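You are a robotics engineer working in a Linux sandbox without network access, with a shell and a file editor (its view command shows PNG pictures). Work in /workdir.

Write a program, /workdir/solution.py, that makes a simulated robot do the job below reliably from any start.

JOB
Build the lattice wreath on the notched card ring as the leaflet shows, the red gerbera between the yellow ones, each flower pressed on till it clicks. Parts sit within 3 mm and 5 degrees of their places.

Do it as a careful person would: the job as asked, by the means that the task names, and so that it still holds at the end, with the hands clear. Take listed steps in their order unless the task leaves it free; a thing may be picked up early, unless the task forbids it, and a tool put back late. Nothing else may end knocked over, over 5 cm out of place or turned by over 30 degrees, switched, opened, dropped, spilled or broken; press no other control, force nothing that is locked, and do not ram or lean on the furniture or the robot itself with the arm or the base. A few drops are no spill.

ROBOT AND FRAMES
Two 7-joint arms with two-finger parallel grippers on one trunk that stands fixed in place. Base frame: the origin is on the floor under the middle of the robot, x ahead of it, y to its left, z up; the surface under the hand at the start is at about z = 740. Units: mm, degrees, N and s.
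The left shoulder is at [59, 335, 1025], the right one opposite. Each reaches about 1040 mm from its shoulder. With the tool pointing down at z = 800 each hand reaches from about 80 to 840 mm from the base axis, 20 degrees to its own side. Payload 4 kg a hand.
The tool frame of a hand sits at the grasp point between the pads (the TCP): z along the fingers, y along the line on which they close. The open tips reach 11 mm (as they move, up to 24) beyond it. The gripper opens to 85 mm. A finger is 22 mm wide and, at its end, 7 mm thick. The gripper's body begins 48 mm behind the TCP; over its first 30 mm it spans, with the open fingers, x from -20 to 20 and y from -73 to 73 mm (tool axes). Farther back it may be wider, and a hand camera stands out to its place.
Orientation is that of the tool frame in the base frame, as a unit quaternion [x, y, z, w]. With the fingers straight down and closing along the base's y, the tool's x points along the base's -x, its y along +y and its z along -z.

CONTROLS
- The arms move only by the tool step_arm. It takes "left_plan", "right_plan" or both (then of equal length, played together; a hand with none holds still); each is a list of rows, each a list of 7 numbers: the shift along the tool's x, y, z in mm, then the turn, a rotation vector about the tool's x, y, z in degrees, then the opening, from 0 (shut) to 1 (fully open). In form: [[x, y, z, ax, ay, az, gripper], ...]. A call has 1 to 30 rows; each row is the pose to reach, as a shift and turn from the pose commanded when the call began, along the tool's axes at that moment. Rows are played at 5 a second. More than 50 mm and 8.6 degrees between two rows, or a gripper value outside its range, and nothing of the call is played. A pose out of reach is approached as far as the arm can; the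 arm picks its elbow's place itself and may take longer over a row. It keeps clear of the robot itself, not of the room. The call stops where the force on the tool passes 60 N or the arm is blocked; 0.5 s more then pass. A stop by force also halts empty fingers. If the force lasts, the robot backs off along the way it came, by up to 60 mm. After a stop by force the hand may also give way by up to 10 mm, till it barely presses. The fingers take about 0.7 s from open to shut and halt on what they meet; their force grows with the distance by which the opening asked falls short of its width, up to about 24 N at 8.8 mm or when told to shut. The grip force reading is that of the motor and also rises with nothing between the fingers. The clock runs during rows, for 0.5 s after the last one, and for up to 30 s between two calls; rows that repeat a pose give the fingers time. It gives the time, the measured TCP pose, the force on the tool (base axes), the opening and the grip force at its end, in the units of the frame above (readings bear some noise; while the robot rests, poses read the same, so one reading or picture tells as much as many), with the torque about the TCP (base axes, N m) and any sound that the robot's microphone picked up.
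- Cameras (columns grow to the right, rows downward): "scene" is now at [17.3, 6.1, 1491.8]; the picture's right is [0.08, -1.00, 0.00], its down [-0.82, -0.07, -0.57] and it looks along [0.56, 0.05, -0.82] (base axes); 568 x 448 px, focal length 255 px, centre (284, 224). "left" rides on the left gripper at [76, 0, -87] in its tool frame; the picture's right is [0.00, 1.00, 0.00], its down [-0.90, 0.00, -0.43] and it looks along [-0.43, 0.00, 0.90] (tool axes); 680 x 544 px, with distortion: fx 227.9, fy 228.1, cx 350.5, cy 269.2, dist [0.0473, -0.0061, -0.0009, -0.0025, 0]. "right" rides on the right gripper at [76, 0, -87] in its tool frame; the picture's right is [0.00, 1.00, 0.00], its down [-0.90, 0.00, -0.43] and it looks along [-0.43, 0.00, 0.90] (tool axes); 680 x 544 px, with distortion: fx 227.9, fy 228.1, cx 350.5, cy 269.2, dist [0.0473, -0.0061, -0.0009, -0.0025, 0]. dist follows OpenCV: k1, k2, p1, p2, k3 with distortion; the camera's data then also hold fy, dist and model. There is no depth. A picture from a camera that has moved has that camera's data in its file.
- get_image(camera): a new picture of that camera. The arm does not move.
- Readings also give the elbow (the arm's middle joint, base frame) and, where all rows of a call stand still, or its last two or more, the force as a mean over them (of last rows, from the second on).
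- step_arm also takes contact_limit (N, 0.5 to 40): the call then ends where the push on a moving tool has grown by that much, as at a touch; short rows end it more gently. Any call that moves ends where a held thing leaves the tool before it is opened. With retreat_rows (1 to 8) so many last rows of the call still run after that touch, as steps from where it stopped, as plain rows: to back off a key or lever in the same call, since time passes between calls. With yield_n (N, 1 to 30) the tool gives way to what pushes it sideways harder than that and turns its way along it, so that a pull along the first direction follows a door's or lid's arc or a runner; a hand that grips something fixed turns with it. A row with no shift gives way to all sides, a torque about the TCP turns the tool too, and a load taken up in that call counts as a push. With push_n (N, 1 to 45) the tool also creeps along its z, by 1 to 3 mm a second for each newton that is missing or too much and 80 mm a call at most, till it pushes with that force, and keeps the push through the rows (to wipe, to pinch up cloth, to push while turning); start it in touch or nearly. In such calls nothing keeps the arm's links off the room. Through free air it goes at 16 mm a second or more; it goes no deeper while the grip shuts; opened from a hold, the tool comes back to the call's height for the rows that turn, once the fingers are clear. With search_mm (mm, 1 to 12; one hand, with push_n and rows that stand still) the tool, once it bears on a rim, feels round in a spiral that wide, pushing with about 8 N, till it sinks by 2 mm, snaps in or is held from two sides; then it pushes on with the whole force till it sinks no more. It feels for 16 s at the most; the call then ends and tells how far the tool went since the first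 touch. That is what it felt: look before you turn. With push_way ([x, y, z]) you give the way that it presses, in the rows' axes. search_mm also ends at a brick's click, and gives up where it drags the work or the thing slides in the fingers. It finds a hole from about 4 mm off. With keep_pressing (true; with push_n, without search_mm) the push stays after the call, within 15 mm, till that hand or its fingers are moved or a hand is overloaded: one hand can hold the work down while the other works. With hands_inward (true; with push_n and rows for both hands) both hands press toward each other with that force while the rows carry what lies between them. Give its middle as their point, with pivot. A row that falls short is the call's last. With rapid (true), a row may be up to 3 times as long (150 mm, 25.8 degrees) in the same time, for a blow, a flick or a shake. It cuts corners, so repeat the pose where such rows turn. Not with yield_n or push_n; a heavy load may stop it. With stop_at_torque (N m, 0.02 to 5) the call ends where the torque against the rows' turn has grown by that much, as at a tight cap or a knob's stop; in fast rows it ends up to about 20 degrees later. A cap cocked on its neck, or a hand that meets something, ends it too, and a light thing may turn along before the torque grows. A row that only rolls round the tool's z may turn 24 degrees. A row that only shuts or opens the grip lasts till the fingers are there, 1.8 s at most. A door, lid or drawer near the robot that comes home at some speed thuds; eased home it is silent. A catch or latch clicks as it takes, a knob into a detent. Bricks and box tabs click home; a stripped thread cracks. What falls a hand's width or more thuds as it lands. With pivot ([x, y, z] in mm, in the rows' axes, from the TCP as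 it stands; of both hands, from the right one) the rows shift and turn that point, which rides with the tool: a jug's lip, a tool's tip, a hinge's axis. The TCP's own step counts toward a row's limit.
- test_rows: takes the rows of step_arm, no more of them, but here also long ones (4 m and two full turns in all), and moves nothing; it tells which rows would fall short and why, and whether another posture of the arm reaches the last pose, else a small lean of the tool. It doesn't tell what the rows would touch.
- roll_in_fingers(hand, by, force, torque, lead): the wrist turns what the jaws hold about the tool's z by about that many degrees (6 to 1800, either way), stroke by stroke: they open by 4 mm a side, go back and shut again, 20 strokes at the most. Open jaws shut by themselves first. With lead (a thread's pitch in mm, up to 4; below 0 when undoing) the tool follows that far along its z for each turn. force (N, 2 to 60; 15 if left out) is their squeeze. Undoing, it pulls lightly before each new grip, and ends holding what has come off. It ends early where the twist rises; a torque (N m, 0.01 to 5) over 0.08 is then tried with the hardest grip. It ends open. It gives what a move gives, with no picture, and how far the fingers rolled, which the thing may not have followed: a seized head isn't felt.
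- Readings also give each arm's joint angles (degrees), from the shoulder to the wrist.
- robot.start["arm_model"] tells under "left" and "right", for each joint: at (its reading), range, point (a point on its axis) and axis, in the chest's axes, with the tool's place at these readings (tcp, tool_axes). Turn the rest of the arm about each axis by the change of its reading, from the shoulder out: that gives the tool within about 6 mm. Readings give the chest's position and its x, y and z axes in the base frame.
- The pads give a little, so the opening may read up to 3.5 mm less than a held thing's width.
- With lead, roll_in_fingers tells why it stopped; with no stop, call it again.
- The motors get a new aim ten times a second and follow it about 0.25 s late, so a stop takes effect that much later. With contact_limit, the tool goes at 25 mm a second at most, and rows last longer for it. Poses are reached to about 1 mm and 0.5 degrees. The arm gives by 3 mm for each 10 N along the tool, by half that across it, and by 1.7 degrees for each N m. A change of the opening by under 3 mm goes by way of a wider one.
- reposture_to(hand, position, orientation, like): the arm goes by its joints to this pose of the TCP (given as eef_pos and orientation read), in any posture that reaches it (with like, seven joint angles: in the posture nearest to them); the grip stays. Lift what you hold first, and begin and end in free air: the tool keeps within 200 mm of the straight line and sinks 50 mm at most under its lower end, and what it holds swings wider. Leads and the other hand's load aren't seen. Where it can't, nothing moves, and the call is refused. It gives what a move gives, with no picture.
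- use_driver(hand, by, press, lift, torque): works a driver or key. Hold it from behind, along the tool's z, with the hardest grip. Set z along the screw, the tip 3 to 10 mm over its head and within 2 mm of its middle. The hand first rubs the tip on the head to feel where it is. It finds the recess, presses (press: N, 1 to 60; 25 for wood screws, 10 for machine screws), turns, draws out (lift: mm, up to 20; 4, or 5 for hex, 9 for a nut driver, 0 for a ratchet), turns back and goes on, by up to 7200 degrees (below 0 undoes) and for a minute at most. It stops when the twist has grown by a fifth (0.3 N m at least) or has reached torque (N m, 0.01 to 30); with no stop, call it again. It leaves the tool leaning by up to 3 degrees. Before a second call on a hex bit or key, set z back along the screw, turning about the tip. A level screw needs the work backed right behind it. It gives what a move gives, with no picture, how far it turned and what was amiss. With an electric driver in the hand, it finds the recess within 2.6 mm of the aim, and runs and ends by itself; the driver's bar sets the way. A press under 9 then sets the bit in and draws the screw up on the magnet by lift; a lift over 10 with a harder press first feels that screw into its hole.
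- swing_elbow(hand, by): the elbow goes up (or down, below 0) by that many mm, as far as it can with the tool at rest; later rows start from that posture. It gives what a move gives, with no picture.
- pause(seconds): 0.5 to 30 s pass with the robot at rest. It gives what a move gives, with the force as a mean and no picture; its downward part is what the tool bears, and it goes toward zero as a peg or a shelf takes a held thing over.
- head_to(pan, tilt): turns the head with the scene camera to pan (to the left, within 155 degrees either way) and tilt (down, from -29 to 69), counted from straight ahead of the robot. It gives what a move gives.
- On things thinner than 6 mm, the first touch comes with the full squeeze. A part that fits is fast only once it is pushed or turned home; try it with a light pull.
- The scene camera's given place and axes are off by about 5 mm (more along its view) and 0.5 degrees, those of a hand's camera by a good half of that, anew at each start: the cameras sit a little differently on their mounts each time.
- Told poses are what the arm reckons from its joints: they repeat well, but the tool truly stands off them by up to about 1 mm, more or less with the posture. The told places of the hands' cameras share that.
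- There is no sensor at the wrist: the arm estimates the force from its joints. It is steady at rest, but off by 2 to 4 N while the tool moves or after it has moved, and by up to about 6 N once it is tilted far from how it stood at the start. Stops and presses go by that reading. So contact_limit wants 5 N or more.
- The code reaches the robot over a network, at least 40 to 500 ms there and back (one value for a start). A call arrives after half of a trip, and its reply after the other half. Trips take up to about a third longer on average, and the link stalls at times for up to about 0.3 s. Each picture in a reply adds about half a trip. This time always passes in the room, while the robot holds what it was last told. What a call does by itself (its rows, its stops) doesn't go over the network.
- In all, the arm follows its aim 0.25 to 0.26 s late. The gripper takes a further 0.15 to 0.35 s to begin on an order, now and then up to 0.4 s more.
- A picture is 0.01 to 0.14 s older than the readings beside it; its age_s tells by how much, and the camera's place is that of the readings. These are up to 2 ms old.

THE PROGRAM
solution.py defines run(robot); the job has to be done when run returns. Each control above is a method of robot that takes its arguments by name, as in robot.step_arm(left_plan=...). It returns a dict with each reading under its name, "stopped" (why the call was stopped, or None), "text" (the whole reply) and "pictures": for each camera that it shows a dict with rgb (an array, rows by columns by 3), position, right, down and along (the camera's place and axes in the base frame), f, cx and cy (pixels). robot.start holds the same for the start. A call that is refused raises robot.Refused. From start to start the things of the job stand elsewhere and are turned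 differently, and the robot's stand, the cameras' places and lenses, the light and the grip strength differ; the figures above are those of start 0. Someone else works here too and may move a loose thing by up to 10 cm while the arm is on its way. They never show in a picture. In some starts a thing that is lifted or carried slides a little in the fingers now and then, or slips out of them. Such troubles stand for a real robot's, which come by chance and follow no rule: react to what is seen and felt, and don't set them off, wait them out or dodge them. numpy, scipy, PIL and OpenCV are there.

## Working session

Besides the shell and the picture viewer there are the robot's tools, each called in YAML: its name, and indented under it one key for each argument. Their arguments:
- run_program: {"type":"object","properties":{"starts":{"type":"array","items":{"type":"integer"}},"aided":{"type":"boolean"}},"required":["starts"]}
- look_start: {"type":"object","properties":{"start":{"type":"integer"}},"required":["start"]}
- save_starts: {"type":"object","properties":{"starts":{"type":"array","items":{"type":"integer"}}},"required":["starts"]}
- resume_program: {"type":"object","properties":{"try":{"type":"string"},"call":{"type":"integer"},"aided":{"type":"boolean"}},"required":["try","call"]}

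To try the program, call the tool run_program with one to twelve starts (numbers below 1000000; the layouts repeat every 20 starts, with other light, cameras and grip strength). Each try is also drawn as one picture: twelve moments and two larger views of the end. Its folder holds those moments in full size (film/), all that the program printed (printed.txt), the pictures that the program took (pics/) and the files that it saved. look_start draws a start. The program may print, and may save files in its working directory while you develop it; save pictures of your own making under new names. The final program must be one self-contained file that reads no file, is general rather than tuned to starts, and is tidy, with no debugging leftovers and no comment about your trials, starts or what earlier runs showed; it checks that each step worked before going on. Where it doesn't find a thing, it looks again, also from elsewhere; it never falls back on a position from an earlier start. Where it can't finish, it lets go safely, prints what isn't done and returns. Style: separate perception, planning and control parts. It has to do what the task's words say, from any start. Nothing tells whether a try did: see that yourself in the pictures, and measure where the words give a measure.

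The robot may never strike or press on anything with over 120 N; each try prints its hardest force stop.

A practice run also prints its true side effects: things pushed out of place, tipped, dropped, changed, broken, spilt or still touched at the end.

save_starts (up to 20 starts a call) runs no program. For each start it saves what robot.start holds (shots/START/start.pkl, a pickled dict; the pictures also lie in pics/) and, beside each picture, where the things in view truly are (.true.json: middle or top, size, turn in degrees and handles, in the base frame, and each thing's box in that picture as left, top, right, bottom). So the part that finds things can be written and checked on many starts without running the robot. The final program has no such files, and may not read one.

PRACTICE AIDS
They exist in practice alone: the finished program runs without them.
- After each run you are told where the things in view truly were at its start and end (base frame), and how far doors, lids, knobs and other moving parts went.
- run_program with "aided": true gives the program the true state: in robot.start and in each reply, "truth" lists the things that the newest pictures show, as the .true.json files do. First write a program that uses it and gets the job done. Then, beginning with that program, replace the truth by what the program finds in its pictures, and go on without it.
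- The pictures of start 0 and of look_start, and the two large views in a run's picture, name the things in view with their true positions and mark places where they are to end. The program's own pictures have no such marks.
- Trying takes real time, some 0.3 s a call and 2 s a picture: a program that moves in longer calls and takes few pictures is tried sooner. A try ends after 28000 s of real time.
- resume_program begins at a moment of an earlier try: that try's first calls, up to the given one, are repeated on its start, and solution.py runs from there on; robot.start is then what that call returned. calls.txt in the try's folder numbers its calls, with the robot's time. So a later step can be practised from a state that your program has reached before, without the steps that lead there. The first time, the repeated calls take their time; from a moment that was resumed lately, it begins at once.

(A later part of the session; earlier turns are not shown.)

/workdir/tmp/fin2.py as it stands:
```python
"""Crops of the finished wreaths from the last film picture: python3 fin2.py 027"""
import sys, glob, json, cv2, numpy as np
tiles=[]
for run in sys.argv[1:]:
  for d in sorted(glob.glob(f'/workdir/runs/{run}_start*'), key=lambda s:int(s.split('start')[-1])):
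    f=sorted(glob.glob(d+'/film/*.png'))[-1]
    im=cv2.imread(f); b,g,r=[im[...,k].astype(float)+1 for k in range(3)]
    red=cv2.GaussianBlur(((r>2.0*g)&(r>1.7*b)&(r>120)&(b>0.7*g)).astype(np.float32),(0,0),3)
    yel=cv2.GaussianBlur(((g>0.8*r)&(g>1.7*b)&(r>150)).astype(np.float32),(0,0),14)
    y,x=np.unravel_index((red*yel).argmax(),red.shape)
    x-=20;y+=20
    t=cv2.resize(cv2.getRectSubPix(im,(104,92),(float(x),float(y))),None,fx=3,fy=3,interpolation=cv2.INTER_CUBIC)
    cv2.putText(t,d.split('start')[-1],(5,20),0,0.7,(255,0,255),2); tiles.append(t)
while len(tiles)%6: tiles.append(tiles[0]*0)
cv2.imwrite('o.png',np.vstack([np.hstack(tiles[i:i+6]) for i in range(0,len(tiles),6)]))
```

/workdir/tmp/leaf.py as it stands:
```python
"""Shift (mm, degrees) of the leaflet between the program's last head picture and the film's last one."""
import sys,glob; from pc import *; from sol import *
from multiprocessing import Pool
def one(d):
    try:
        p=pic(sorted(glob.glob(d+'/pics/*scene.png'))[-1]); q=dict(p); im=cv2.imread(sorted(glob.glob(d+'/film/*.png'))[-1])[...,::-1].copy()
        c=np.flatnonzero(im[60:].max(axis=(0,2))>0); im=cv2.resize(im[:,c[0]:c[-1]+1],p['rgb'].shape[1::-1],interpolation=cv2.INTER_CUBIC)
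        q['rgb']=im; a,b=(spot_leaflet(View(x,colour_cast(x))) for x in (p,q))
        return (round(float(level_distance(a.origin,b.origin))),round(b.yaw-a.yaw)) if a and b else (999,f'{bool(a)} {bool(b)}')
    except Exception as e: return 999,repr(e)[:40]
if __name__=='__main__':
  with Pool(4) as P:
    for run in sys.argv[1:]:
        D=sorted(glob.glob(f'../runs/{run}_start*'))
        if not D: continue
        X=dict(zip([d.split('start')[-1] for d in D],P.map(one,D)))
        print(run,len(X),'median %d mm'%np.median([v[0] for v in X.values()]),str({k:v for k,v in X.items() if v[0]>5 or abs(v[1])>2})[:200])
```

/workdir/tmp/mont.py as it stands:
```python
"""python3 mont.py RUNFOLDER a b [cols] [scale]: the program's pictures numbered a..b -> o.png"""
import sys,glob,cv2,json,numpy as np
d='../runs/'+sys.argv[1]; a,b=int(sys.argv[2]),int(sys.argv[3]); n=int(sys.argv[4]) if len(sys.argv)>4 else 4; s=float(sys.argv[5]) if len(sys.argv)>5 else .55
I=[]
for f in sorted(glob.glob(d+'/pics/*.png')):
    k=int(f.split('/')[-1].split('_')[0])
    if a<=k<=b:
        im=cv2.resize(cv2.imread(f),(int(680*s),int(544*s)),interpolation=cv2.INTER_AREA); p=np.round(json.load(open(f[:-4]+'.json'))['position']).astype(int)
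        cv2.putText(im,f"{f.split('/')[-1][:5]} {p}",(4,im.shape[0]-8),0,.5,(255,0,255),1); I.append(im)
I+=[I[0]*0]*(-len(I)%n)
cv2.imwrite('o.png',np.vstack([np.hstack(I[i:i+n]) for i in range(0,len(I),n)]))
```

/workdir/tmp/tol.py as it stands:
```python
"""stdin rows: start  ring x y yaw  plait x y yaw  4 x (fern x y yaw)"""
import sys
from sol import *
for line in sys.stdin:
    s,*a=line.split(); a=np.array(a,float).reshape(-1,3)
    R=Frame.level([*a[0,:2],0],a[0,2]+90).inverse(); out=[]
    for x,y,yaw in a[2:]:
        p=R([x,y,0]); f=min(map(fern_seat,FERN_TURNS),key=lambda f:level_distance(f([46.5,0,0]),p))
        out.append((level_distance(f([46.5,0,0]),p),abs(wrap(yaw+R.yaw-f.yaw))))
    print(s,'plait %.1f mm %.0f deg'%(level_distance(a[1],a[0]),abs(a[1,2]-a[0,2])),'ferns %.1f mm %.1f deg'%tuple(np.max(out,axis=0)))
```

View /workdir/tmp/o.png

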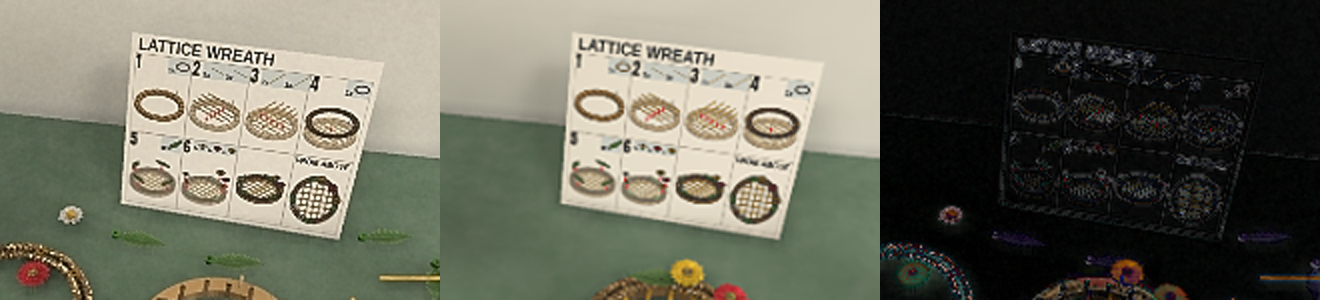

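run_program:
  starts: [2076,2077,2078,2079,2080,2081,2082,2083,2084,2085,2086,2087]

```text
start 2076: the program ran to its end; ended at 820 s after 471 calls; force stops 0; side effects: none; picture: runs/047_start2076/film.png
truly, at the start (base frame, mm): notched card ring middle [447.0, 50.0, 766.0], turned -90.0 degrees; long lattice stick middle [421.0, -134.0, 757.0], turned -2.0 degrees; long lattice stick middle [420.0, -161.0, 757.0], turned -2.0 degrees; long lattice stick middle [419.0, -188.0, 757.0], turned -2.0 degrees; short lattice stick middle [416.0, -296.0, 757.0], turned -2.0 degrees; short lattice stick middle [657.0, -299.0, 743.0], turned 90.0 degrees; long lattice stick middle [419.0, -215.0, 757.0], turned -2.0 degrees; long lattice stick middle [418.0, -242.0, 757.0], turned -2.0 degrees; long lattice stick middle [417.0, -269.0, 757.0], turned -2.0 degrees; short lattice stick middle [488.0, -485.0, 743.0], turned 8.0 degrees; short lattice stick middle [414.0, -377.0, 757.0], turned -2.0 degrees; bronze plait middle [447.0, 375.0, 747.0], turned -90.0 degrees; fern sprig middle [658.0, 173.0, 744.0], turned -118.0 degrees; fern sprig middle [666.0, 6.0, 744.0], turned -49.0 degrees; fern sprig middle [597.0, -187.0, 744.0], turned -83.0 degrees; fern sprig middle [728.0, -228.0, 744.0], turned -166.0 degrees
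truly, at the end (base frame, mm): notched card ring middle [446.0, 51.0, 766.0], turned -90.0 degrees; long lattice stick middle [445.0, 52.0, 748.0], turned 90.0 degrees; long lattice stick middle [483.0, 52.0, 748.0], turned 90.0 degrees; long lattice stick middle [407.0, 52.0, 748.0], turned 90.0 degrees; short lattice stick middle [370.0, 51.0, 748.0], turned 90.0 degrees; short lattice stick middle [521.0, 52.0, 748.0], turned 90.0 degrees; long lattice stick middle [445.0, 51.0, 755.0], turned 0.0 degrees; long lattice stick middle [446.0, 14.0, 755.0], turned 0.0 degrees; long lattice stick middle [445.0, 89.0, 755.0], turned 0.0 degrees; short lattice stick middle [446.0, -24.0, 755.0], turned 0.0 degrees; short lattice stick middle [446.0, 127.0, 755.0], turned 0.0 degrees; bronze plait middle [446.0, 52.0, 767.0], turned -90.0 degrees; fern sprig middle [572.0, 78.0, 778.0], turned 93.0 degrees; fern sprig middle [316.0, 65.0, 778.0], turned -107.0 degrees; fern sprig middle [432.0, 180.0, 778.0], turned 16.0 degrees; fern sprig middle [419.0, -75.0, 778.0], turned 178.0 degrees
Trouble with a short stick: the fingers closed to 0 mm, not 7
Trouble with a fern: it slipped out of the fingers
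Trouble with a red flower: it slipped out of the fingers
The wreath is built.

start 2077: the program ran to its end; ended at 783 s after 413 calls; force stops 0; side effects: none; picture: runs/047_start2077/film.png
truly, at the start (base frame, mm): notched card ring middle [497.0, 50.0, 766.0], turned -90.0 degrees; long lattice stick middle [488.0, -143.0, 757.0], turned 0.0 degrees; long lattice stick middle [488.0, -170.0, 757.0], turned 0.0 degrees; long lattice stick middle [488.0, -197.0, 757.0], turned 0.0 degrees; short lattice stick middle [569.0, -491.0, 743.0], turned -17.0 degrees; short lattice stick middle [488.0, -332.0, 757.0], turned 0.0 degrees; long lattice stick middle [488.0, -224.0, 757.0], turned 0.0 degrees; long lattice stick middle [488.0, -251.0, 757.0], turned 0.0 degrees; long lattice stick middle [488.0, -278.0, 757.0], turned 0.0 degrees; short lattice stick middle [737.0, -357.0, 746.0], turned -76.0 degrees; short lattice stick middle [488.0, -386.0, 757.0], turned 0.0 degrees; bronze plait middle [497.0, 375.0, 747.0], turned -90.0 degrees; fern sprig middle [729.0, 143.0, 744.0], turned -104.0 degrees; fern sprig middle [731.0, -98.0, 744.0], turned -44.0 degrees; fern sprig middle [732.0, -260.0, 744.0], turned -89.0 degrees; fern sprig middle [651.0, -273.0, 744.0], turned -83.0 degrees
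truly, at the end (base frame, mm): notched card ring middle [500.0, 53.0, 766.0], turned -89.0 degrees; long lattice stick middle [500.0, 53.0, 748.0], turned 90.0 degrees; long lattice stick middle [538.0, 53.0, 748.0], turned -90.0 degrees; long lattice stick middle [462.0, 53.0, 748.0], turned 91.0 degrees; short lattice stick middle [500.0, 129.0, 755.0], turned 1.0 degrees; short lattice stick middle [576.0, 54.0, 748.0], turned -90.0 degrees; long lattice stick middle [500.0, 53.0, 755.0], turned 1.0 degrees; long lattice stick middle [500.0, 15.0, 755.0], turned 1.0 degrees; long lattice stick middle [500.0, 91.0, 755.0], turned 0.0 degrees; short lattice stick middle [501.0, -23.0, 755.0], turned -179.0 degrees; short lattice stick middle [424.0, 53.0, 748.0], turned 91.0 degrees; bronze plait middle [500.0, 53.0, 767.0], turned -89.0 degrees; fern sprig middle [370.0, 65.0, 778.0], turned -106.0 degrees; fern sprig middle [626.0, 82.0, 778.0], turned 93.0 degrees; fern sprig middle [474.0, -74.0, 778.0], turned 178.0 degrees; fern sprig middle [486.0, 182.0, 778.0], turned 17.0 degrees
The wreath is built.

start 2078: the program ran to its end; ended at 688 s after 404 calls; force stops 0; side effects: none; picture: runs/047_start2078/film.png
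truly, at the start (base frame, mm): notched card ring middle [497.0, 0.0, 766.0], turned -90.0 degrees; long lattice stick middle [474.0, -184.0, 757.0], turned -3.0 degrees; long lattice stick middle [473.0, -211.0, 757.0], turned -3.0 degrees; long lattice stick middle [471.0, -238.0, 757.0], turned -3.0 degrees; short lattice stick middle [466.0, -346.0, 757.0], turned -3.0 degrees; short lattice stick middle [772.0, -336.0, 747.0], turned 26.0 degrees; long lattice stick middle [470.0, -265.0, 757.0], turned -3.0 degrees; long lattice stick middle [469.0, -292.0, 757.0], turned -3.0 degrees; long lattice stick middle [467.0, -319.0, 757.0], turned -3.0 degrees; short lattice stick middle [488.0, -520.0, 743.0], turned 174.0 degrees; short lattice stick middle [462.0, -427.0, 757.0], turned -3.0 degrees; bronze plait middle [479.0, 351.0, 747.0], turned -92.0 degrees; fern sprig middle [705.0, 169.0, 744.0], turned -82.0 degrees; fern sprig middle [717.0, -20.0, 744.0], turned -66.0 degrees; fern sprig middle [716.0, -191.0, 744.0], turned -177.0 degrees; fern sprig middle [775.0, -326.0, 744.0], turned 80.0 degrees
truly, at the end (base frame, mm): notched card ring middle [493.0, -2.0, 766.0], turned -88.0 degrees; long lattice stick middle [493.0, -2.0, 748.0], turned 92.0 degrees; long lattice stick middle [530.0, 1.0, 748.0], turned 92.0 degrees; long lattice stick middle [455.0, -3.0, 748.0], turned 92.0 degrees; short lattice stick middle [569.0, 0.0, 748.0], turned 92.0 degrees; short lattice stick middle [490.0, 74.0, 755.0], turned -178.0 degrees; long lattice stick middle [492.0, -2.0, 755.0], turned 2.0 degrees; long lattice stick middle [493.0, -40.0, 755.0], turned 2.0 degrees; long lattice stick middle [491.0, 36.0, 755.0], turned 2.0 degrees; short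 lattice stick middle [495.0, -77.0, 755.0], turned -178.0 degrees; short lattice stick middle [417.0, -4.0, 748.0], turned 92.0 degrees; bronze plait middle [493.0, -2.0, 767.0], turned -88.0 degrees; fern sprig middle [363.0, 6.0, 778.0], turned -104.0 degrees; fern sprig middle [475.0, 127.0, 778.0], turned 18.0 degrees; fern sprig middle [471.0, -129.0, 778.0], turned -179.0 degrees; fern sprig middle [618.0, 31.0, 778.0], turned 95.0 degrees
The wreath is built.

start 2079: the program ran to its end; ended at 825 s after 418 calls; force stops 0; side effects: none; picture: runs/047_start2079/film.png
truly, at the start (base frame, mm): notched card ring middle [447.0, -50.0, 766.0], turned -90.0 degrees; long lattice stick middle [424.0, -234.0, 757.0], turned -4.0 degrees; long lattice stick middle [422.0, -260.0, 757.0], turned -4.0 degrees; long lattice stick middle [420.0, -287.0, 757.0], turned -4.0 degrees; short lattice stick middle [393.0, -598.0, 743.0], turned 11.0 degrees; short lattice stick middle [708.0, -404.0, 747.0], turned -49.0 degrees; long lattice stick middle [418.0, -314.0, 757.0], turned -4.0 degrees; long lattice stick middle [416.0, -341.0, 757.0], turned -4.0 degrees; long lattice stick middle [415.0, -368.0, 757.0], turned -4.0 degrees; short lattice stick middle [409.0, -449.0, 757.0], turned -4.0 degrees; short lattice stick middle [407.0, -476.0, 757.0], turned -4.0 degrees; bronze plait middle [434.0, 281.0, 747.0], turned -88.0 degrees; fern sprig middle [650.0, 283.0, 744.0], turned 57.0 degrees; fern sprig middle [674.0, -127.0, 744.0], turned -128.0 degrees; fern sprig middle [589.0, -268.0, 744.0], turned -69.0 degrees; fern sprig middle [727.0, -373.0, 744.0], turned 33.0 degrees
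truly, at the end (base frame, mm): notched card ring middle [446.0, -50.0, 766.0], turned -88.0 degrees; long lattice stick middle [446.0, -50.0, 748.0], turned 92.0 degrees; long lattice stick middle [484.0, -49.0, 748.0], turned 92.0 degrees; long lattice stick middle [409.0, -51.0, 748.0], turned 92.0 degrees; short lattice stick middle [371.0, -53.0, 748.0], turned 92.0 degrees; short lattice stick middle [523.0, -48.0, 748.0], turned -88.0 degrees; long lattice stick middle [446.0, -50.0, 755.0], turned 2.0 degrees; long lattice stick middle [448.0, -88.0, 755.0], turned 2.0 degrees; long lattice stick middle [445.0, -12.0, 755.0], turned 2.0 degrees; short lattice stick middle [444.0, 26.0, 755.0], turned 2.0 degrees; short lattice stick middle [449.0, -126.0, 755.0], turned 2.0 degrees; bronze plait middle [446.0, -49.0, 767.0], turned -88.0 degrees; fern sprig middle [316.0, -41.0, 778.0], turned -104.0 degrees; fern sprig middle [572.0, -18.0, 778.0], turned 94.0 degrees; fern sprig middle [429.0, 79.0, 778.0], turned 18.0 degrees; fern sprig middle [423.0, -178.0, 778.0], turned -180.0 degrees
The wreath is built.

start 2080: the program ran to its end; ended at 767 s after 444 calls; force stops 0; side effects: none; picture: runs/047_start2080/film.png
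truly, at the start (base frame, mm): notched card ring middle [397.0, 50.0, 766.0], turned -90.0 degrees; long lattice stick middle [365.0, -127.0, 757.0], turned 1.0 degrees; long lattice stick middle [366.0, -154.0, 757.0], turned 1.0 degrees; long lattice stick middle [366.0, -181.0, 757.0], turned 1.0 degrees; short lattice stick middle [369.0, -289.0, 757.0], turned 1.0 degrees; short lattice stick middle [635.0, -183.0, 743.0], turned 111.0 degrees; long lattice stick middle [367.0, -208.0, 757.0], turned 1.0 degrees; long lattice stick middle [368.0, -235.0, 757.0], turned 1.0 degrees; long lattice stick middle [368.0, -262.0, 757.0], turned 1.0 degrees; short lattice stick middle [370.0, -343.0, 757.0], turned 1.0 degrees; short lattice stick middle [441.0, -473.0, 743.0], turned 166.0 degrees; bronze plait middle [405.0, 377.0, 747.0], turned -89.0 degrees; fern sprig middle [601.0, 145.0, 744.0], turned 90.0 degrees; fern sprig middle [669.0, -1.0, 744.0], turned -87.0 degrees; fern sprig middle [597.0, -142.0, 749.0], turned -169.0 degrees; fern sprig middle [637.0, -280.0, 744.0], turned 153.0 degrees
truly, at the end (base frame, mm): notched card ring middle [391.0, 45.0, 766.0], turned -89.0 degrees; long lattice stick middle [391.0, 44.0, 748.0], turned 91.0 degrees; long lattice stick middle [429.0, 45.0, 748.0], turned 91.0 degrees; long lattice stick middle [353.0, 43.0, 748.0], turned 91.0 degrees; short lattice stick middle [466.0, 45.0, 748.0], turned 91.0 degrees; short lattice stick middle [392.0, -31.0, 755.0], turned 1.0 degrees; long lattice stick middle [390.0, 44.0, 755.0], turned -179.0 degrees; long lattice stick middle [391.0, 6.0, 755.0], turned -179.0 degrees; long lattice stick middle [389.0, 82.0, 755.0], turned -179.0 degrees; short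 lattice stick middle [315.0, 44.0, 748.0], turned 91.0 degrees; short lattice stick middle [389.0, 121.0, 755.0], turned -179.0 degrees; bronze plait middle [390.0, 44.0, 767.0], turned -89.0 degrees; fern sprig middle [260.0, 56.0, 778.0], turned -106.0 degrees; fern sprig middle [516.0, 74.0, 778.0], turned 94.0 degrees; fern sprig middle [366.0, -83.0, 778.0], turned 179.0 degrees; fern sprig middle [376.0, 173.0, 778.0], turned 17.0 degrees
Trouble with a yellow flower: the fingers closed to 0 mm, not 55
The wreath is built.

start 2081: the program ran to its end; ended at 804 s after 401 calls; force stops 0; side effects: none; picture: runs/047_start2081/film.png
truly, at the start (base frame, mm): notched card ring middle [447.0, -18.0, 766.0], turned -90.0 degrees; long lattice stick middle [429.0, -227.0, 757.0], turned -5.0 degrees; long lattice stick middle [426.0, -254.0, 757.0], turned -5.0 degrees; long lattice stick middle [424.0, -281.0, 757.0], turned -5.0 degrees; short lattice stick middle [414.0, -388.0, 757.0], turned -5.0 degrees; short lattice stick middle [411.0, -415.0, 757.0], turned -5.0 degrees; long lattice stick middle [421.0, -308.0, 757.0], turned -5.0 degrees; long lattice stick middle [419.0, -335.0, 757.0], turned -5.0 degrees; long lattice stick middle [416.0, -362.0, 757.0], turned -5.0 degrees; short lattice stick middle [702.0, -292.0, 743.0], turned -155.0 degrees; short lattice stick middle [624.0, -502.0, 743.0], turned 178.0 degrees; bronze plait middle [428.0, 344.0, 747.0], turned -88.0 degrees; fern sprig middle [651.0, 113.0, 744.0], turned -106.0 degrees; fern sprig middle [651.0, -38.0, 744.0], turned -71.0 degrees; fern sprig middle [720.0, -314.0, 744.0], turned 26.0 degrees; fern sprig middle [630.0, -435.0, 744.0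], turned -14.0 degrees
truly, at the end (base frame, mm): notched card ring middle [442.0, -23.0, 766.0], turned -90.0 degrees; long lattice stick middle [442.0, -22.0, 748.0], turned 90.0 degrees; long lattice stick middle [479.0, -22.0, 748.0], turned 90.0 degrees; long lattice stick middle [404.0, -23.0, 748.0], turned 90.0 degrees; short lattice stick middle [366.0, -23.0, 748.0], turned 90.0 degrees; short lattice stick middle [442.0, -99.0, 755.0], turned 0.0 degrees; long lattice stick middle [441.0, -23.0, 755.0], turned 0.0 degrees; long lattice stick middle [441.0, -61.0, 755.0], turned 0.0 degrees; long lattice stick middle [440.0, 15.0, 755.0], turned 0.0 degrees; short lattice stick middle [517.0, -22.0, 748.0], turned -90.0 degrees; short lattice stick middle [440.0, 53.0, 755.0], turned -180.0 degrees; bronze plait middle [442.0, -23.0, 767.0], turned -90.0 degrees; fern sprig middle [312.0, -10.0, 778.0], turned -106.0 degrees; fern sprig middle [415.0, -150.0, 778.0], turned 178.0 degrees; fern sprig middle [568.0, 5.0, 778.0], turned 93.0 degrees; fern sprig middle [427.0, 106.0, 778.0], turned 16.0 degrees
The wreath is built.

start 2082: the program ran to its end; ended at 678 s after 412 calls; force stops 0; side effects: none; picture: runs/047_start2082/film.png
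truly, at the start (base frame, mm): notched card ring middle [497.0, 100.0, 766.0], turned -90.0 degrees; long lattice stick middle [479.0, -86.0, 757.0], turned 0.0 degrees; long lattice stick middle [479.0, -113.0, 757.0], turned 0.0 degrees; long lattice stick middle [478.0, -140.0, 757.0], turned 0.0 degrees; short lattice stick middle [478.0, -248.0, 757.0], turned 0.0 degrees; short lattice stick middle [478.0, -275.0, 757.0], turned 0.0 degrees; long lattice stick middle [478.0, -167.0, 757.0], turned 0.0 degrees; long lattice stick middle [478.0, -194.0, 757.0], turned 0.0 degrees; long lattice stick middle [478.0, -221.0, 757.0], turned 0.0 degrees; short lattice stick middle [442.0, -412.0, 743.0], turned -7.0 degrees; short lattice stick middle [815.0, -236.0, 747.0], turned -163.0 degrees; bronze plait middle [484.0, 438.0, 747.0], turned -89.0 degrees; fern sprig middle [689.0, 219.0, 744.0], turned 100.0 degrees; fern sprig middle [718.0, 26.0, 744.0], turned 110.0 degrees; fern sprig middle [701.0, -113.0, 744.0], turned -160.0 degrees; fern sprig middle [753.0, -256.0, 744.0], turned 175.0 degrees
truly, at the end (base frame, mm): notched card ring middle [495.0, 97.0, 766.0], turned -89.0 degrees; long lattice stick middle [494.0, 135.0, 755.0], turned -179.0 degrees; long lattice stick middle [495.0, 96.0, 748.0], turned -89.0 degrees; long lattice stick middle [533.0, 98.0, 748.0], turned -89.0 degrees; short lattice stick middle [571.0, 98.0, 748.0], turned -89.0 degrees; short lattice stick middle [419.0, 97.0, 748.0], turned 91.0 degrees; long lattice stick middle [457.0, 96.0, 748.0], turned 91.0 degrees; long lattice stick middle [494.0, 97.0, 755.0], turned 1.0 degrees; long lattice stick middle [495.0, 59.0, 755.0], turned 1.0 degrees; short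 lattice stick middle [496.0, 21.0, 755.0], turned 1.0 degrees; short lattice stick middle [494.0, 173.0, 755.0], turned -179.0 degrees; bronze plait middle [495.0, 96.0, 767.0], turned -89.0 degrees; fern sprig middle [621.0, 126.0, 778.0], turned 93.0 degrees; fern sprig middle [480.0, 225.0, 778.0], turned 17.0 degrees; fern sprig middle [366.0, 109.0, 778.0], turned -105.0 degrees; fern sprig middle [469.0, -31.0, 778.0], turned 180.0 degrees
The wreath is built.

start 2083: the program ran to its end; ended at 791 s after 433 calls; force stops 0; side effects: none; picture: runs/047_start2083/film.png
truly, at the start (base frame, mm): notched card ring middle [486.0, -2.0, 766.0], turned -89.0 degrees; long lattice stick middle [466.0, -184.0, 757.0], turned 1.0 degrees; long lattice stick middle [467.0, -211.0, 757.0], turned 1.0 degrees; long lattice stick middle [467.0, -238.0, 757.0], turned 1.0 degrees; short lattice stick middle [470.0, -346.0, 757.0], turned 1.0 degrees; short lattice stick middle [529.0, -511.0, 743.0], turned 9.0 degrees; long lattice stick middle [468.0, -265.0, 757.0], turned 1.0 degrees; long lattice stick middle [469.0, -292.0, 757.0], turned 1.0 degrees; long lattice stick middle [469.0, -319.0, 757.0], turned 1.0 degrees; short lattice stick middle [706.0, -378.0, 743.0], turned -90.0 degrees; short lattice stick middle [472.0, -427.0, 757.0], turned 1.0 degrees; bronze plait middle [487.0, 345.0, 747.0], turned -87.0 degrees; fern sprig middle [704.0, 138.0, 744.0], turned -86.0 degrees; fern sprig middle [700.0, -19.0, 744.0], turned -94.0 degrees; fern sprig middle [708.0, -159.0, 744.0], turned -120.0 degrees; fern sprig middle [741.0, -339.0, 748.0], turned 32.0 degrees
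truly, at the end (base frame, mm): notched card ring middle [498.0, -1.0, 766.0], turned -88.0 degrees; long lattice stick middle [498.0, 0.0, 748.0], turned 92.0 degrees; long lattice stick middle [536.0, 2.0, 748.0], turned 92.0 degrees; long lattice stick middle [460.0, -1.0, 748.0], turned 92.0 degrees; short lattice stick middle [574.0, 3.0, 748.0], turned 92.0 degrees; short lattice stick middle [502.0, -76.0, 755.0], turned 2.0 degrees; long lattice stick middle [498.0, 0.0, 755.0], turned 2.0 degrees; long lattice stick middle [500.0, -38.0, 755.0], turned 2.0 degrees; long lattice stick middle [497.0, 38.0, 755.0], turned 2.0 degrees; short lattice stick middle [495.0, 75.0, 755.0], turned -177.0 degrees; short lattice stick middle [422.0, -3.0, 748.0], turned 92.0 degrees; bronze plait middle [499.0, 0.0, 767.0], turned -88.0 degrees; fern sprig middle [368.0, 7.0, 778.0], turned -104.0 degrees; fern sprig middle [476.0, -128.0, 778.0], turned -179.0 degrees; fern sprig middle [479.0, 126.0, 778.0], turned 17.0 degrees; fern sprig middle [623.0, 32.0, 778.0], turned 94.0 degrees
The wreath is built.

start 2084: the program ran to its end; ended at 831 s after 427 calls; force stops 0; side effects: none; picture: runs/047_start2084/film.png
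truly, at the start (base frame, mm): notched card ring middle [379.0, -57.0, 766.0], turned -88.0 degrees; long lattice stick middle [379.0, -241.0, 757.0], turned 1.0 degrees; long lattice stick middle [380.0, -268.0, 757.0], turned 1.0 degrees; long lattice stick middle [380.0, -295.0, 757.0], turned 1.0 degrees; short lattice stick middle [381.0, -403.0, 757.0], turned 1.0 degrees; short lattice stick middle [385.0, -580.0, 743.0], turned -19.0 degrees; long lattice stick middle [380.0, -322.0, 757.0], turned 1.0 degrees; long lattice stick middle [380.0, -349.0, 757.0], turned 1.0 degrees; long lattice stick middle [381.0, -376.0, 757.0], turned 1.0 degrees; short lattice stick middle [381.0, -457.0, 757.0], turned 1.0 degrees; short lattice stick middle [602.0, -401.0, 746.0], turned 82.0 degrees; bronze plait middle [395.0, 298.0, 747.0], turned -89.0 degrees; fern sprig middle [579.0, -11.0, 744.0], turned -99.0 degrees; fern sprig middle [649.0, -21.0, 744.0], turned 85.0 degrees; fern sprig middle [601.0, -174.0, 744.0], turned 40.0 degrees; fern sprig middle [577.0, -495.0, 744.0], turned 102.0 degrees
truly, at the end (base frame, mm): notched card ring middle [381.0, -65.0, 766.0], turned -88.0 degrees; long lattice stick middle [382.0, -66.0, 748.0], turned 92.0 degrees; long lattice stick middle [419.0, -65.0, 748.0], turned 92.0 degrees; long lattice stick middle [344.0, -68.0, 748.0], turned 92.0 degrees; short lattice stick middle [305.0, -69.0, 748.0], turned 92.0 degrees; short lattice stick middle [378.0, 10.0, 755.0], turned 2.0 degrees; long lattice stick middle [381.0, -65.0, 755.0], turned 2.0 degrees; long lattice stick middle [382.0, -103.0, 755.0], turned 2.0 degrees; long lattice stick middle [379.0, -27.0, 755.0], turned 2.0 degrees; short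 lattice stick middle [384.0, -141.0, 755.0], turned 2.0 degrees; short lattice stick middle [457.0, -63.0, 748.0], turned 92.0 degrees; bronze plait middle [382.0, -66.0, 767.0], turned -88.0 degrees; fern sprig middle [358.0, -194.0, 778.0], turned -179.0 degrees; fern sprig middle [252.0, -57.0, 778.0], turned -104.0 degrees; fern sprig middle [507.0, -33.0, 778.0], turned 95.0 degrees; fern sprig middle [363.0, 63.0, 778.0], turned 18.0 degrees
The wreath is built.

start 2085: the program ran to its end; ended at 709 s after 435 calls; force stops 0; side effects: none; picture: runs/047_start2085/film.png
truly, at the start (base frame, mm): notched card ring middle [434.0, 18.0, 766.0], turned -92.0 degrees; long lattice stick middle [441.0, -176.0, 757.0], turned -8.0 degrees; long lattice stick middle [437.0, -203.0, 757.0], turned -8.0 degrees; long lattice stick middle [433.0, -229.0, 757.0], turned -8.0 degrees; short lattice stick middle [419.0, -336.0, 757.0], turned -8.0 degrees; short lattice stick middle [415.0, -363.0, 757.0], turned -8.0 degrees; long lattice stick middle [430.0, -256.0, 757.0], turned -8.0 degrees; long lattice stick middle [426.0, -283.0, 757.0], turned -8.0 degrees; long lattice stick middle [423.0, -310.0, 757.0], turned -8.0 degrees; short lattice stick middle [649.0, -356.0, 747.0], turned 99.0 degrees; short lattice stick middle [383.0, -486.0, 746.0], turned 38.0 degrees; bronze plait middle [460.0, 378.0, 747.0], turned -91.0 degrees; fern sprig middle [653.0, 189.0, 744.0], turned -95.0 degrees; fern sprig middle [630.0, 8.0, 744.0], turned -84.0 degrees; fern sprig middle [735.0, -264.0, 744.0], turned -77.0 degrees; fern sprig middle [636.0, -343.0, 744.0], turned 177.0 degrees
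truly, at the end (base frame, mm): notched card ring middle [454.0, 66.0, 766.0], turned -92.0 degrees; long lattice stick middle [454.0, 65.0, 748.0], turned 88.0 degrees; long lattice stick middle [491.0, 64.0, 748.0], turned 88.0 degrees; long lattice stick middle [416.0, 67.0, 748.0], turned 88.0 degrees; short lattice stick middle [529.0, 63.0, 748.0], turned -92.0 degrees; short lattice stick middle [378.0, 68.0, 748.0], turned 88.0 degrees; long lattice stick middle [454.0, 66.0, 755.0], turned -2.0 degrees; long lattice stick middle [453.0, 28.0, 755.0], turned -2.0 degrees; long lattice stick middle [455.0, 103.0, 755.0], turned -2.0 degrees; short lattice stick middle [452.0, -10.0, 755.0], turned 178.0 degrees; short lattice stick middle [456.0, 141.0, 755.0], turned 178.0 degrees; bronze plait middle [454.0, 66.0, 767.0], turned -92.0 degrees; fern sprig middle [580.0, 89.0, 778.0], turned 92.0 degrees; fern sprig middle [423.0, -61.0, 778.0], turned 177.0 degrees; fern sprig middle [444.0, 194.0, 778.0], turned 14.0 degrees; fern sprig middle [326.0, 82.0, 778.0], turned -108.0 degrees
The wreath is built.

start 2086: the program ran to its end; ended at 780 s after 440 calls; force stops 0; side effects: none; picture: runs/047_start2086/film.png
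truly, at the start (base frame, mm): notched card ring middle [397.0, 0.0, 766.0], turned -90.0 degrees; long lattice stick middle [388.0, -193.0, 757.0], turned 0.0 degrees; long lattice stick middle [388.0, -220.0, 757.0], turned 0.0 degrees; long lattice stick middle [388.0, -247.0, 757.0], turned 0.0 degrees; short lattice stick middle [405.0, -538.0, 743.0], turned 11.0 degrees; short lattice stick middle [388.0, -382.0, 757.0], turned 0.0 degrees; long lattice stick middle [388.0, -274.0, 757.0], turned 0.0 degrees; long lattice stick middle [388.0, -301.0, 757.0], turned 0.0 degrees; long lattice stick middle [388.0, -328.0, 757.0], turned 0.0 degrees; short lattice stick middle [388.0, -409.0, 757.0], turned 0.0 degrees; short lattice stick middle [619.0, -387.0, 743.0], turned 83.0 degrees; bronze plait middle [401.0, 337.0, 747.0], turned -90.0 degrees; fern sprig middle [611.0, 197.0, 744.0], turned 98.0 degrees; fern sprig middle [697.0, -319.0, 744.0], turned 45.0 degrees; fern sprig middle [572.0, -209.0, 744.0], turned -40.0 degrees; fern sprig middle [599.0, -338.0, 744.0], turned -101.0 degrees
truly, at the end (base frame, mm): notched card ring middle [403.0, 2.0, 766.0], turned -90.0 degrees; long lattice stick middle [403.0, 2.0, 748.0], turned 90.0 degrees; long lattice stick middle [440.0, 3.0, 748.0], turned 90.0 degrees; long lattice stick middle [365.0, 2.0, 748.0], turned 90.0 degrees; short lattice stick middle [402.0, 78.0, 755.0], turned -180.0 degrees; short lattice stick middle [479.0, 3.0, 748.0], turned 90.0 degrees; long lattice stick middle [403.0, 2.0, 755.0], turned -180.0 degrees; long lattice stick middle [403.0, -36.0, 755.0], turned 0.0 degrees; long lattice stick middle [403.0, 40.0, 755.0], turned 0.0 degrees; short lattice stick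 middle [327.0, 2.0, 748.0], turned 90.0 degrees; short lattice stick middle [404.0, -74.0, 755.0], turned -179.0 degrees; bronze plait middle [404.0, 3.0, 767.0], turned -90.0 degrees; fern sprig middle [530.0, 31.0, 778.0], turned 91.0 degrees; fern sprig middle [274.0, 15.0, 778.0], turned -105.0 degrees; fern sprig middle [389.0, 131.0, 778.0], turned 17.0 degrees; fern sprig middle [376.0, -125.0, 778.0], turned 179.0 degrees
The wreath is built.

start 2087: the program ran to its end; ended at 649 s after 406 calls; force stops 0; side effects: none; picture: runs/047_start2087/film.png
truly, at the start (base frame, mm): notched card ring middle [397.0, -50.0, 766.0], turned -90.0 degrees; long lattice stick middle [370.0, -226.0, 757.0], turned 2.0 degrees; long lattice stick middle [371.0, -253.0, 757.0], turned 2.0 degrees; long lattice stick middle [372.0, -280.0, 757.0], turned 2.0 degrees; short lattice stick middle [375.0, -387.0, 757.0], turned 2.0 degrees; short lattice stick middle [376.0, -414.0, 757.0], turned 2.0 degrees; long lattice stick middle [373.0, -306.0, 757.0], turned 2.0 degrees; long lattice stick middle [373.0, -333.0, 757.0], turned 2.0 degrees; long lattice stick middle [374.0, -360.0, 757.0], turned 2.0 degrees; short lattice stick middle [687.0, -452.0, 743.0], turned -101.0 degrees; short lattice stick middle [463.0, -603.0, 743.0], turned 176.0 degrees; bronze plait middle [389.0, 308.0, 747.0], turned -90.0 degrees; fern sprig middle [622.0, 18.0, 744.0], turned 13.0 degrees; fern sprig middle [561.0, -345.0, 744.0], turned -87.0 degrees; fern sprig middle [653.0, -311.0, 744.0], turned -103.0 degrees; fern sprig middle [614.0, -486.0, 744.0], turned -16.0 degrees
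truly, at the end (base frame, mm): notched card ring middle [399.0, -42.0, 766.0], turned -87.0 degrees; long lattice stick middle [399.0, -42.0, 748.0], turned 93.0 degrees; long lattice stick middle [438.0, -40.0, 748.0], turned 93.0 degrees; long lattice stick middle [361.0, -43.0, 748.0], turned 93.0 degrees; short lattice stick middle [475.0, -39.0, 748.0], turned 93.0 degrees; short lattice stick middle [324.0, -46.0, 748.0], turned 93.0 degrees; long lattice stick middle [399.0, -42.0, 755.0], turned 3.0 degrees; long lattice stick middle [402.0, -80.0, 755.0], turned 3.0 degrees; long lattice stick middle [398.0, -4.0, 755.0], turned 3.0 degrees; short lattice stick middle [396.0, 34.0, 755.0], turned 3.0 degrees; short lattice stick middle [403.0, -118.0, 755.0], turned -177.0 degrees; bronze plait middle [399.0, -42.0, 767.0], turned -87.0 degrees; fern sprig middle [270.0, -34.0, 778.0], turned -104.0 degrees; fern sprig middle [381.0, 86.0, 778.0], turned 19.0 degrees; fern sprig middle [524.0, -9.0, 778.0], turned 95.0 degrees; fern sprig middle [378.0, -170.0, 778.0], turned -179.0 degrees
The wreath is built.
```

```bash
cd /workdir/tmp; python3 fin2.py 047; python3 leaf.py 047; python3 tol.py <<E
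2076 446 51 -90 446 52 -90 572 78 93 316 65 -107 432 180 16 419 -75 178
2077 500 53 -89 500 53 -89 370 65 -106 626 82 93 474 -74 178 486 182 17
2078 493 -2 -88 493 -2 -88 363 6 -104 475 127 18 471 -129 -179 618 31 95
2079 446 -50 -88 446 -49 -88 316 -41 -104 572 -18 94 429 79 18 423 -178 -180
2080 391 45 -89 390 44 -89 260 56 -106 516 74 94 366 -83 179 376 173 17
2081 442 -23 -90 442 -23 -90 312 -10 -106 415 -150 178 568 5 93 427 106 16
2082 495 97 -89 495 96 -89 621 126 93 480 225 17 366 109 -105 469 -31 180
2083 498 -1 -88 499 0 -88 368 7 -104 476 -128 -179 479 126 17 623 32 94
2084 381 -65 -88 382 -66 -88 358 -194 -179 252 -57 -104 507 -33 95 363 63 18
2085 454 66 -92 454 66 -92 580 89 92 423 -61 177 444 194 14 326 82 -108
2086 403 2 -90 404 3 -90 530 31 91 274 15 -105 389 131 17 376 -125 179
2087 399 -42 -87 399 -42 -87 270 -34 -104 381 86 19 524 -9 95 378 -170 -179
E
ls ../runs/047_start2085 ../runs/047_start2085/film; cat ../runs/047_start2085/printed.txt; head -60 ../runs/047_start2085/calls.txt | cut -c1-160
```

```text
047 12 median 1 mm {}
2076 plait 1.0 mm 0 deg ferns 1.1 mm 1.2 deg
2077 plait 0.0 mm 0 deg ferns 1.6 mm 1.2 deg
2078 plait 0.0 mm 0 deg ferns 1.7 mm 1.2 deg
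2079 plait 1.0 mm 0 deg ferns 0.9 mm 0.2 deg
2080 plait 1.4 mm 0 deg ferns 1.7 mm 1.2 deg
2081 plait 0.0 mm 0 deg ferns 1.7 mm 1.2 deg
2082 plait 1.0 mm 0 deg ferns 1.2 mm 0.8 deg
2083 plait 1.4 mm 0 deg ferns 2.1 mm 1.2 deg
2084 plait 1.4 mm 0 deg ferns 1.1 mm 1.2 deg
2085 plait 0.0 mm 0 deg ferns 2.1 mm 2.2 deg
2086 plait 1.4 mm 0 deg ferns 1.7 mm 1.2 deg
2087 plait 0.0 mm 0 deg ferns 2.1 mm 0.8 deg
../runs/047_start2085:
calls.txt
film
film.png
pics
printed.txt
solution.py

../runs/047_start2085/film:
00_0s.png
01_28s.png
02_57s.png
03_95s.png
04_121s.png
05_169s.png
06_217s.png
07_298s.png
08_374s.png
09_516s.png
10_611s.png
11_709s.png
The wreath is built.
1 3.3 s step_arm
2 6.5 s step_arm
3 7.8 s head_to
4 7.8 s get_image
5 9.4 s head_to
6 9.5 s get_image
7 13.7 s step_arm
8 15.7 s swing_elbow
9 15.8 s get_image
10 18.7 s step_arm
11 21.0 s step_arm
12 22.6 s step_arm
13 22.7 s get_image
14 25.3 s step_arm
15 25.4 s get_image
16 27.9 s step_arm
17 27.9 s get_image
18 30.4 s step_arm
19 30.5 s get_image
20 33.1 s step_arm
21 35.3 s swing_elbow
22 35.4 s get_image
23 45.2 s step_arm
24 48.8 s step_arm
25 48.9 s get_image
26 51.6 s step_arm
27 53.4 s swing_elbow
28 55.7 s step_arm
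29 57.3 s step_arm
30 57.4 s get_image
31 60.0 s step_arm
32 60.1 s get_image
33 62.6 s step_arm
34 62.6 s get_image
35 65.1 s step_arm
36 65.2 s get_image
37 67.8 s step_arm
38 69.4 s swing_elbow
39 69.5 s get_image
40 79.0 s step_arm
41 79.0 s get_image
42 81.7 s step_arm
43 84.2 s step_arm
44 84.3 s get_image
45 87.0 s step_arm
46 89.2 s step_arm
47 89.3 s get_image
48 95.1 s step_arm
49 95.1 s get_image
50 96.6 s step_arm
51 96.7 s get_image
52 98.9 s step_arm
53 101.1 s step_arm
54 102.3 s step_arm
55 103.7 s step_arm
56 107.3 s step_arm
57 107.4 s get_image
58 109.3 s step_arm
59 110.9 s step_arm
60 112.1 s step_arm
```

View /workdir/tmp/o.png

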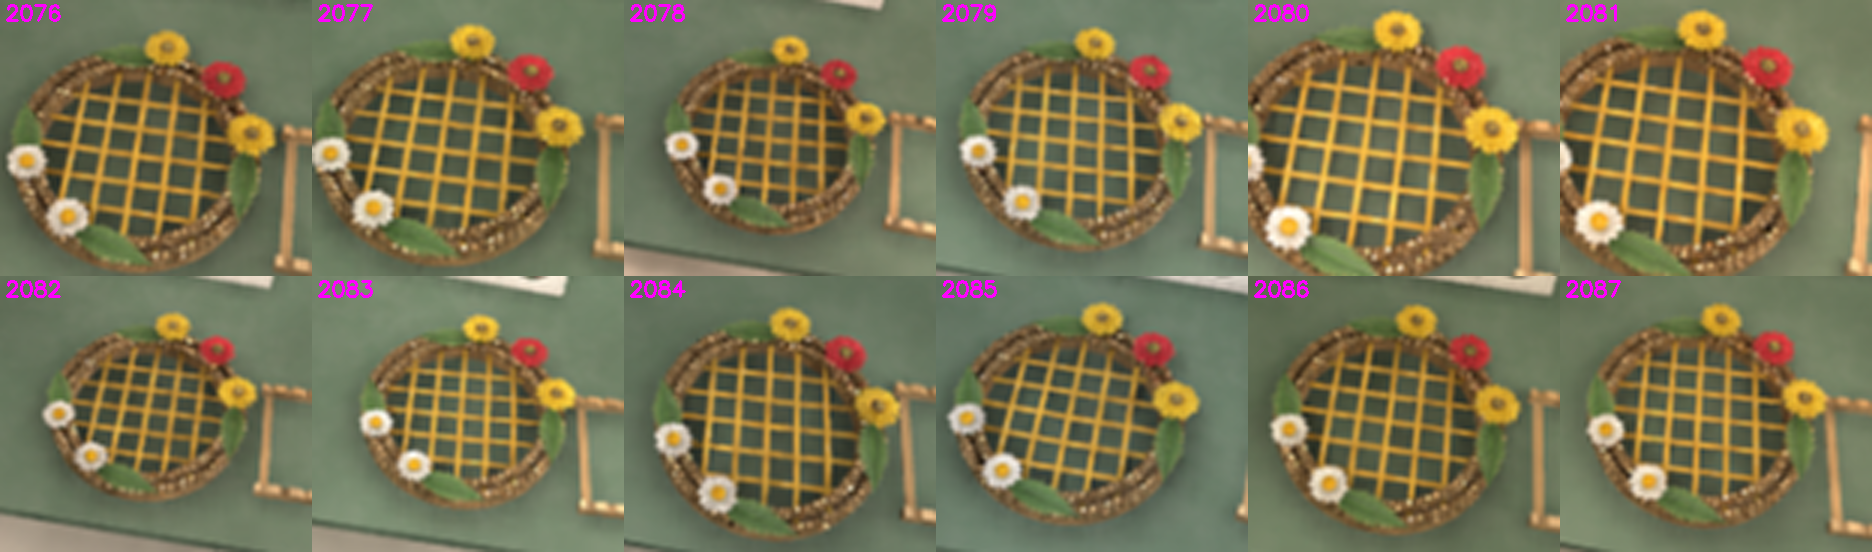

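View /workdir/runs/047_start2085/film.png

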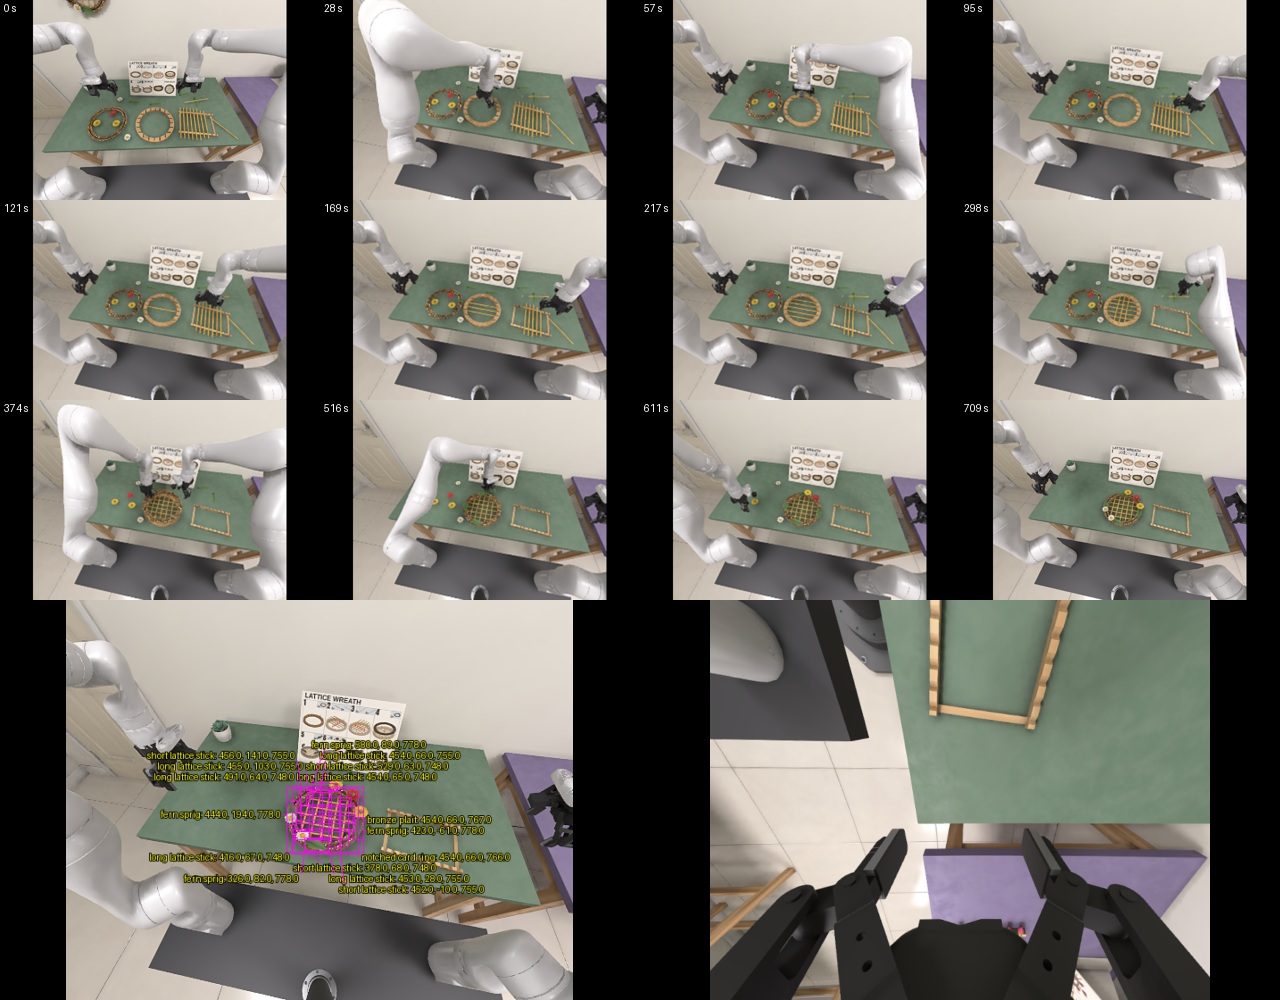

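```bash
cd /workdir/tmp; ls ../runs/047_start2085/pics | grep png | head -16; python3 mont.py 047_start2085 1 34 5 0.55
```

```text
000_left.png
000_right.png
000_scene.png
005_scene.png
007_scene.png
011_left.png
016_left.png
018_left.png
021_left.png
023_left.png
027_left.png
031_right.png
038_right.png
040_right.png
043_right.png
045_right.png
```

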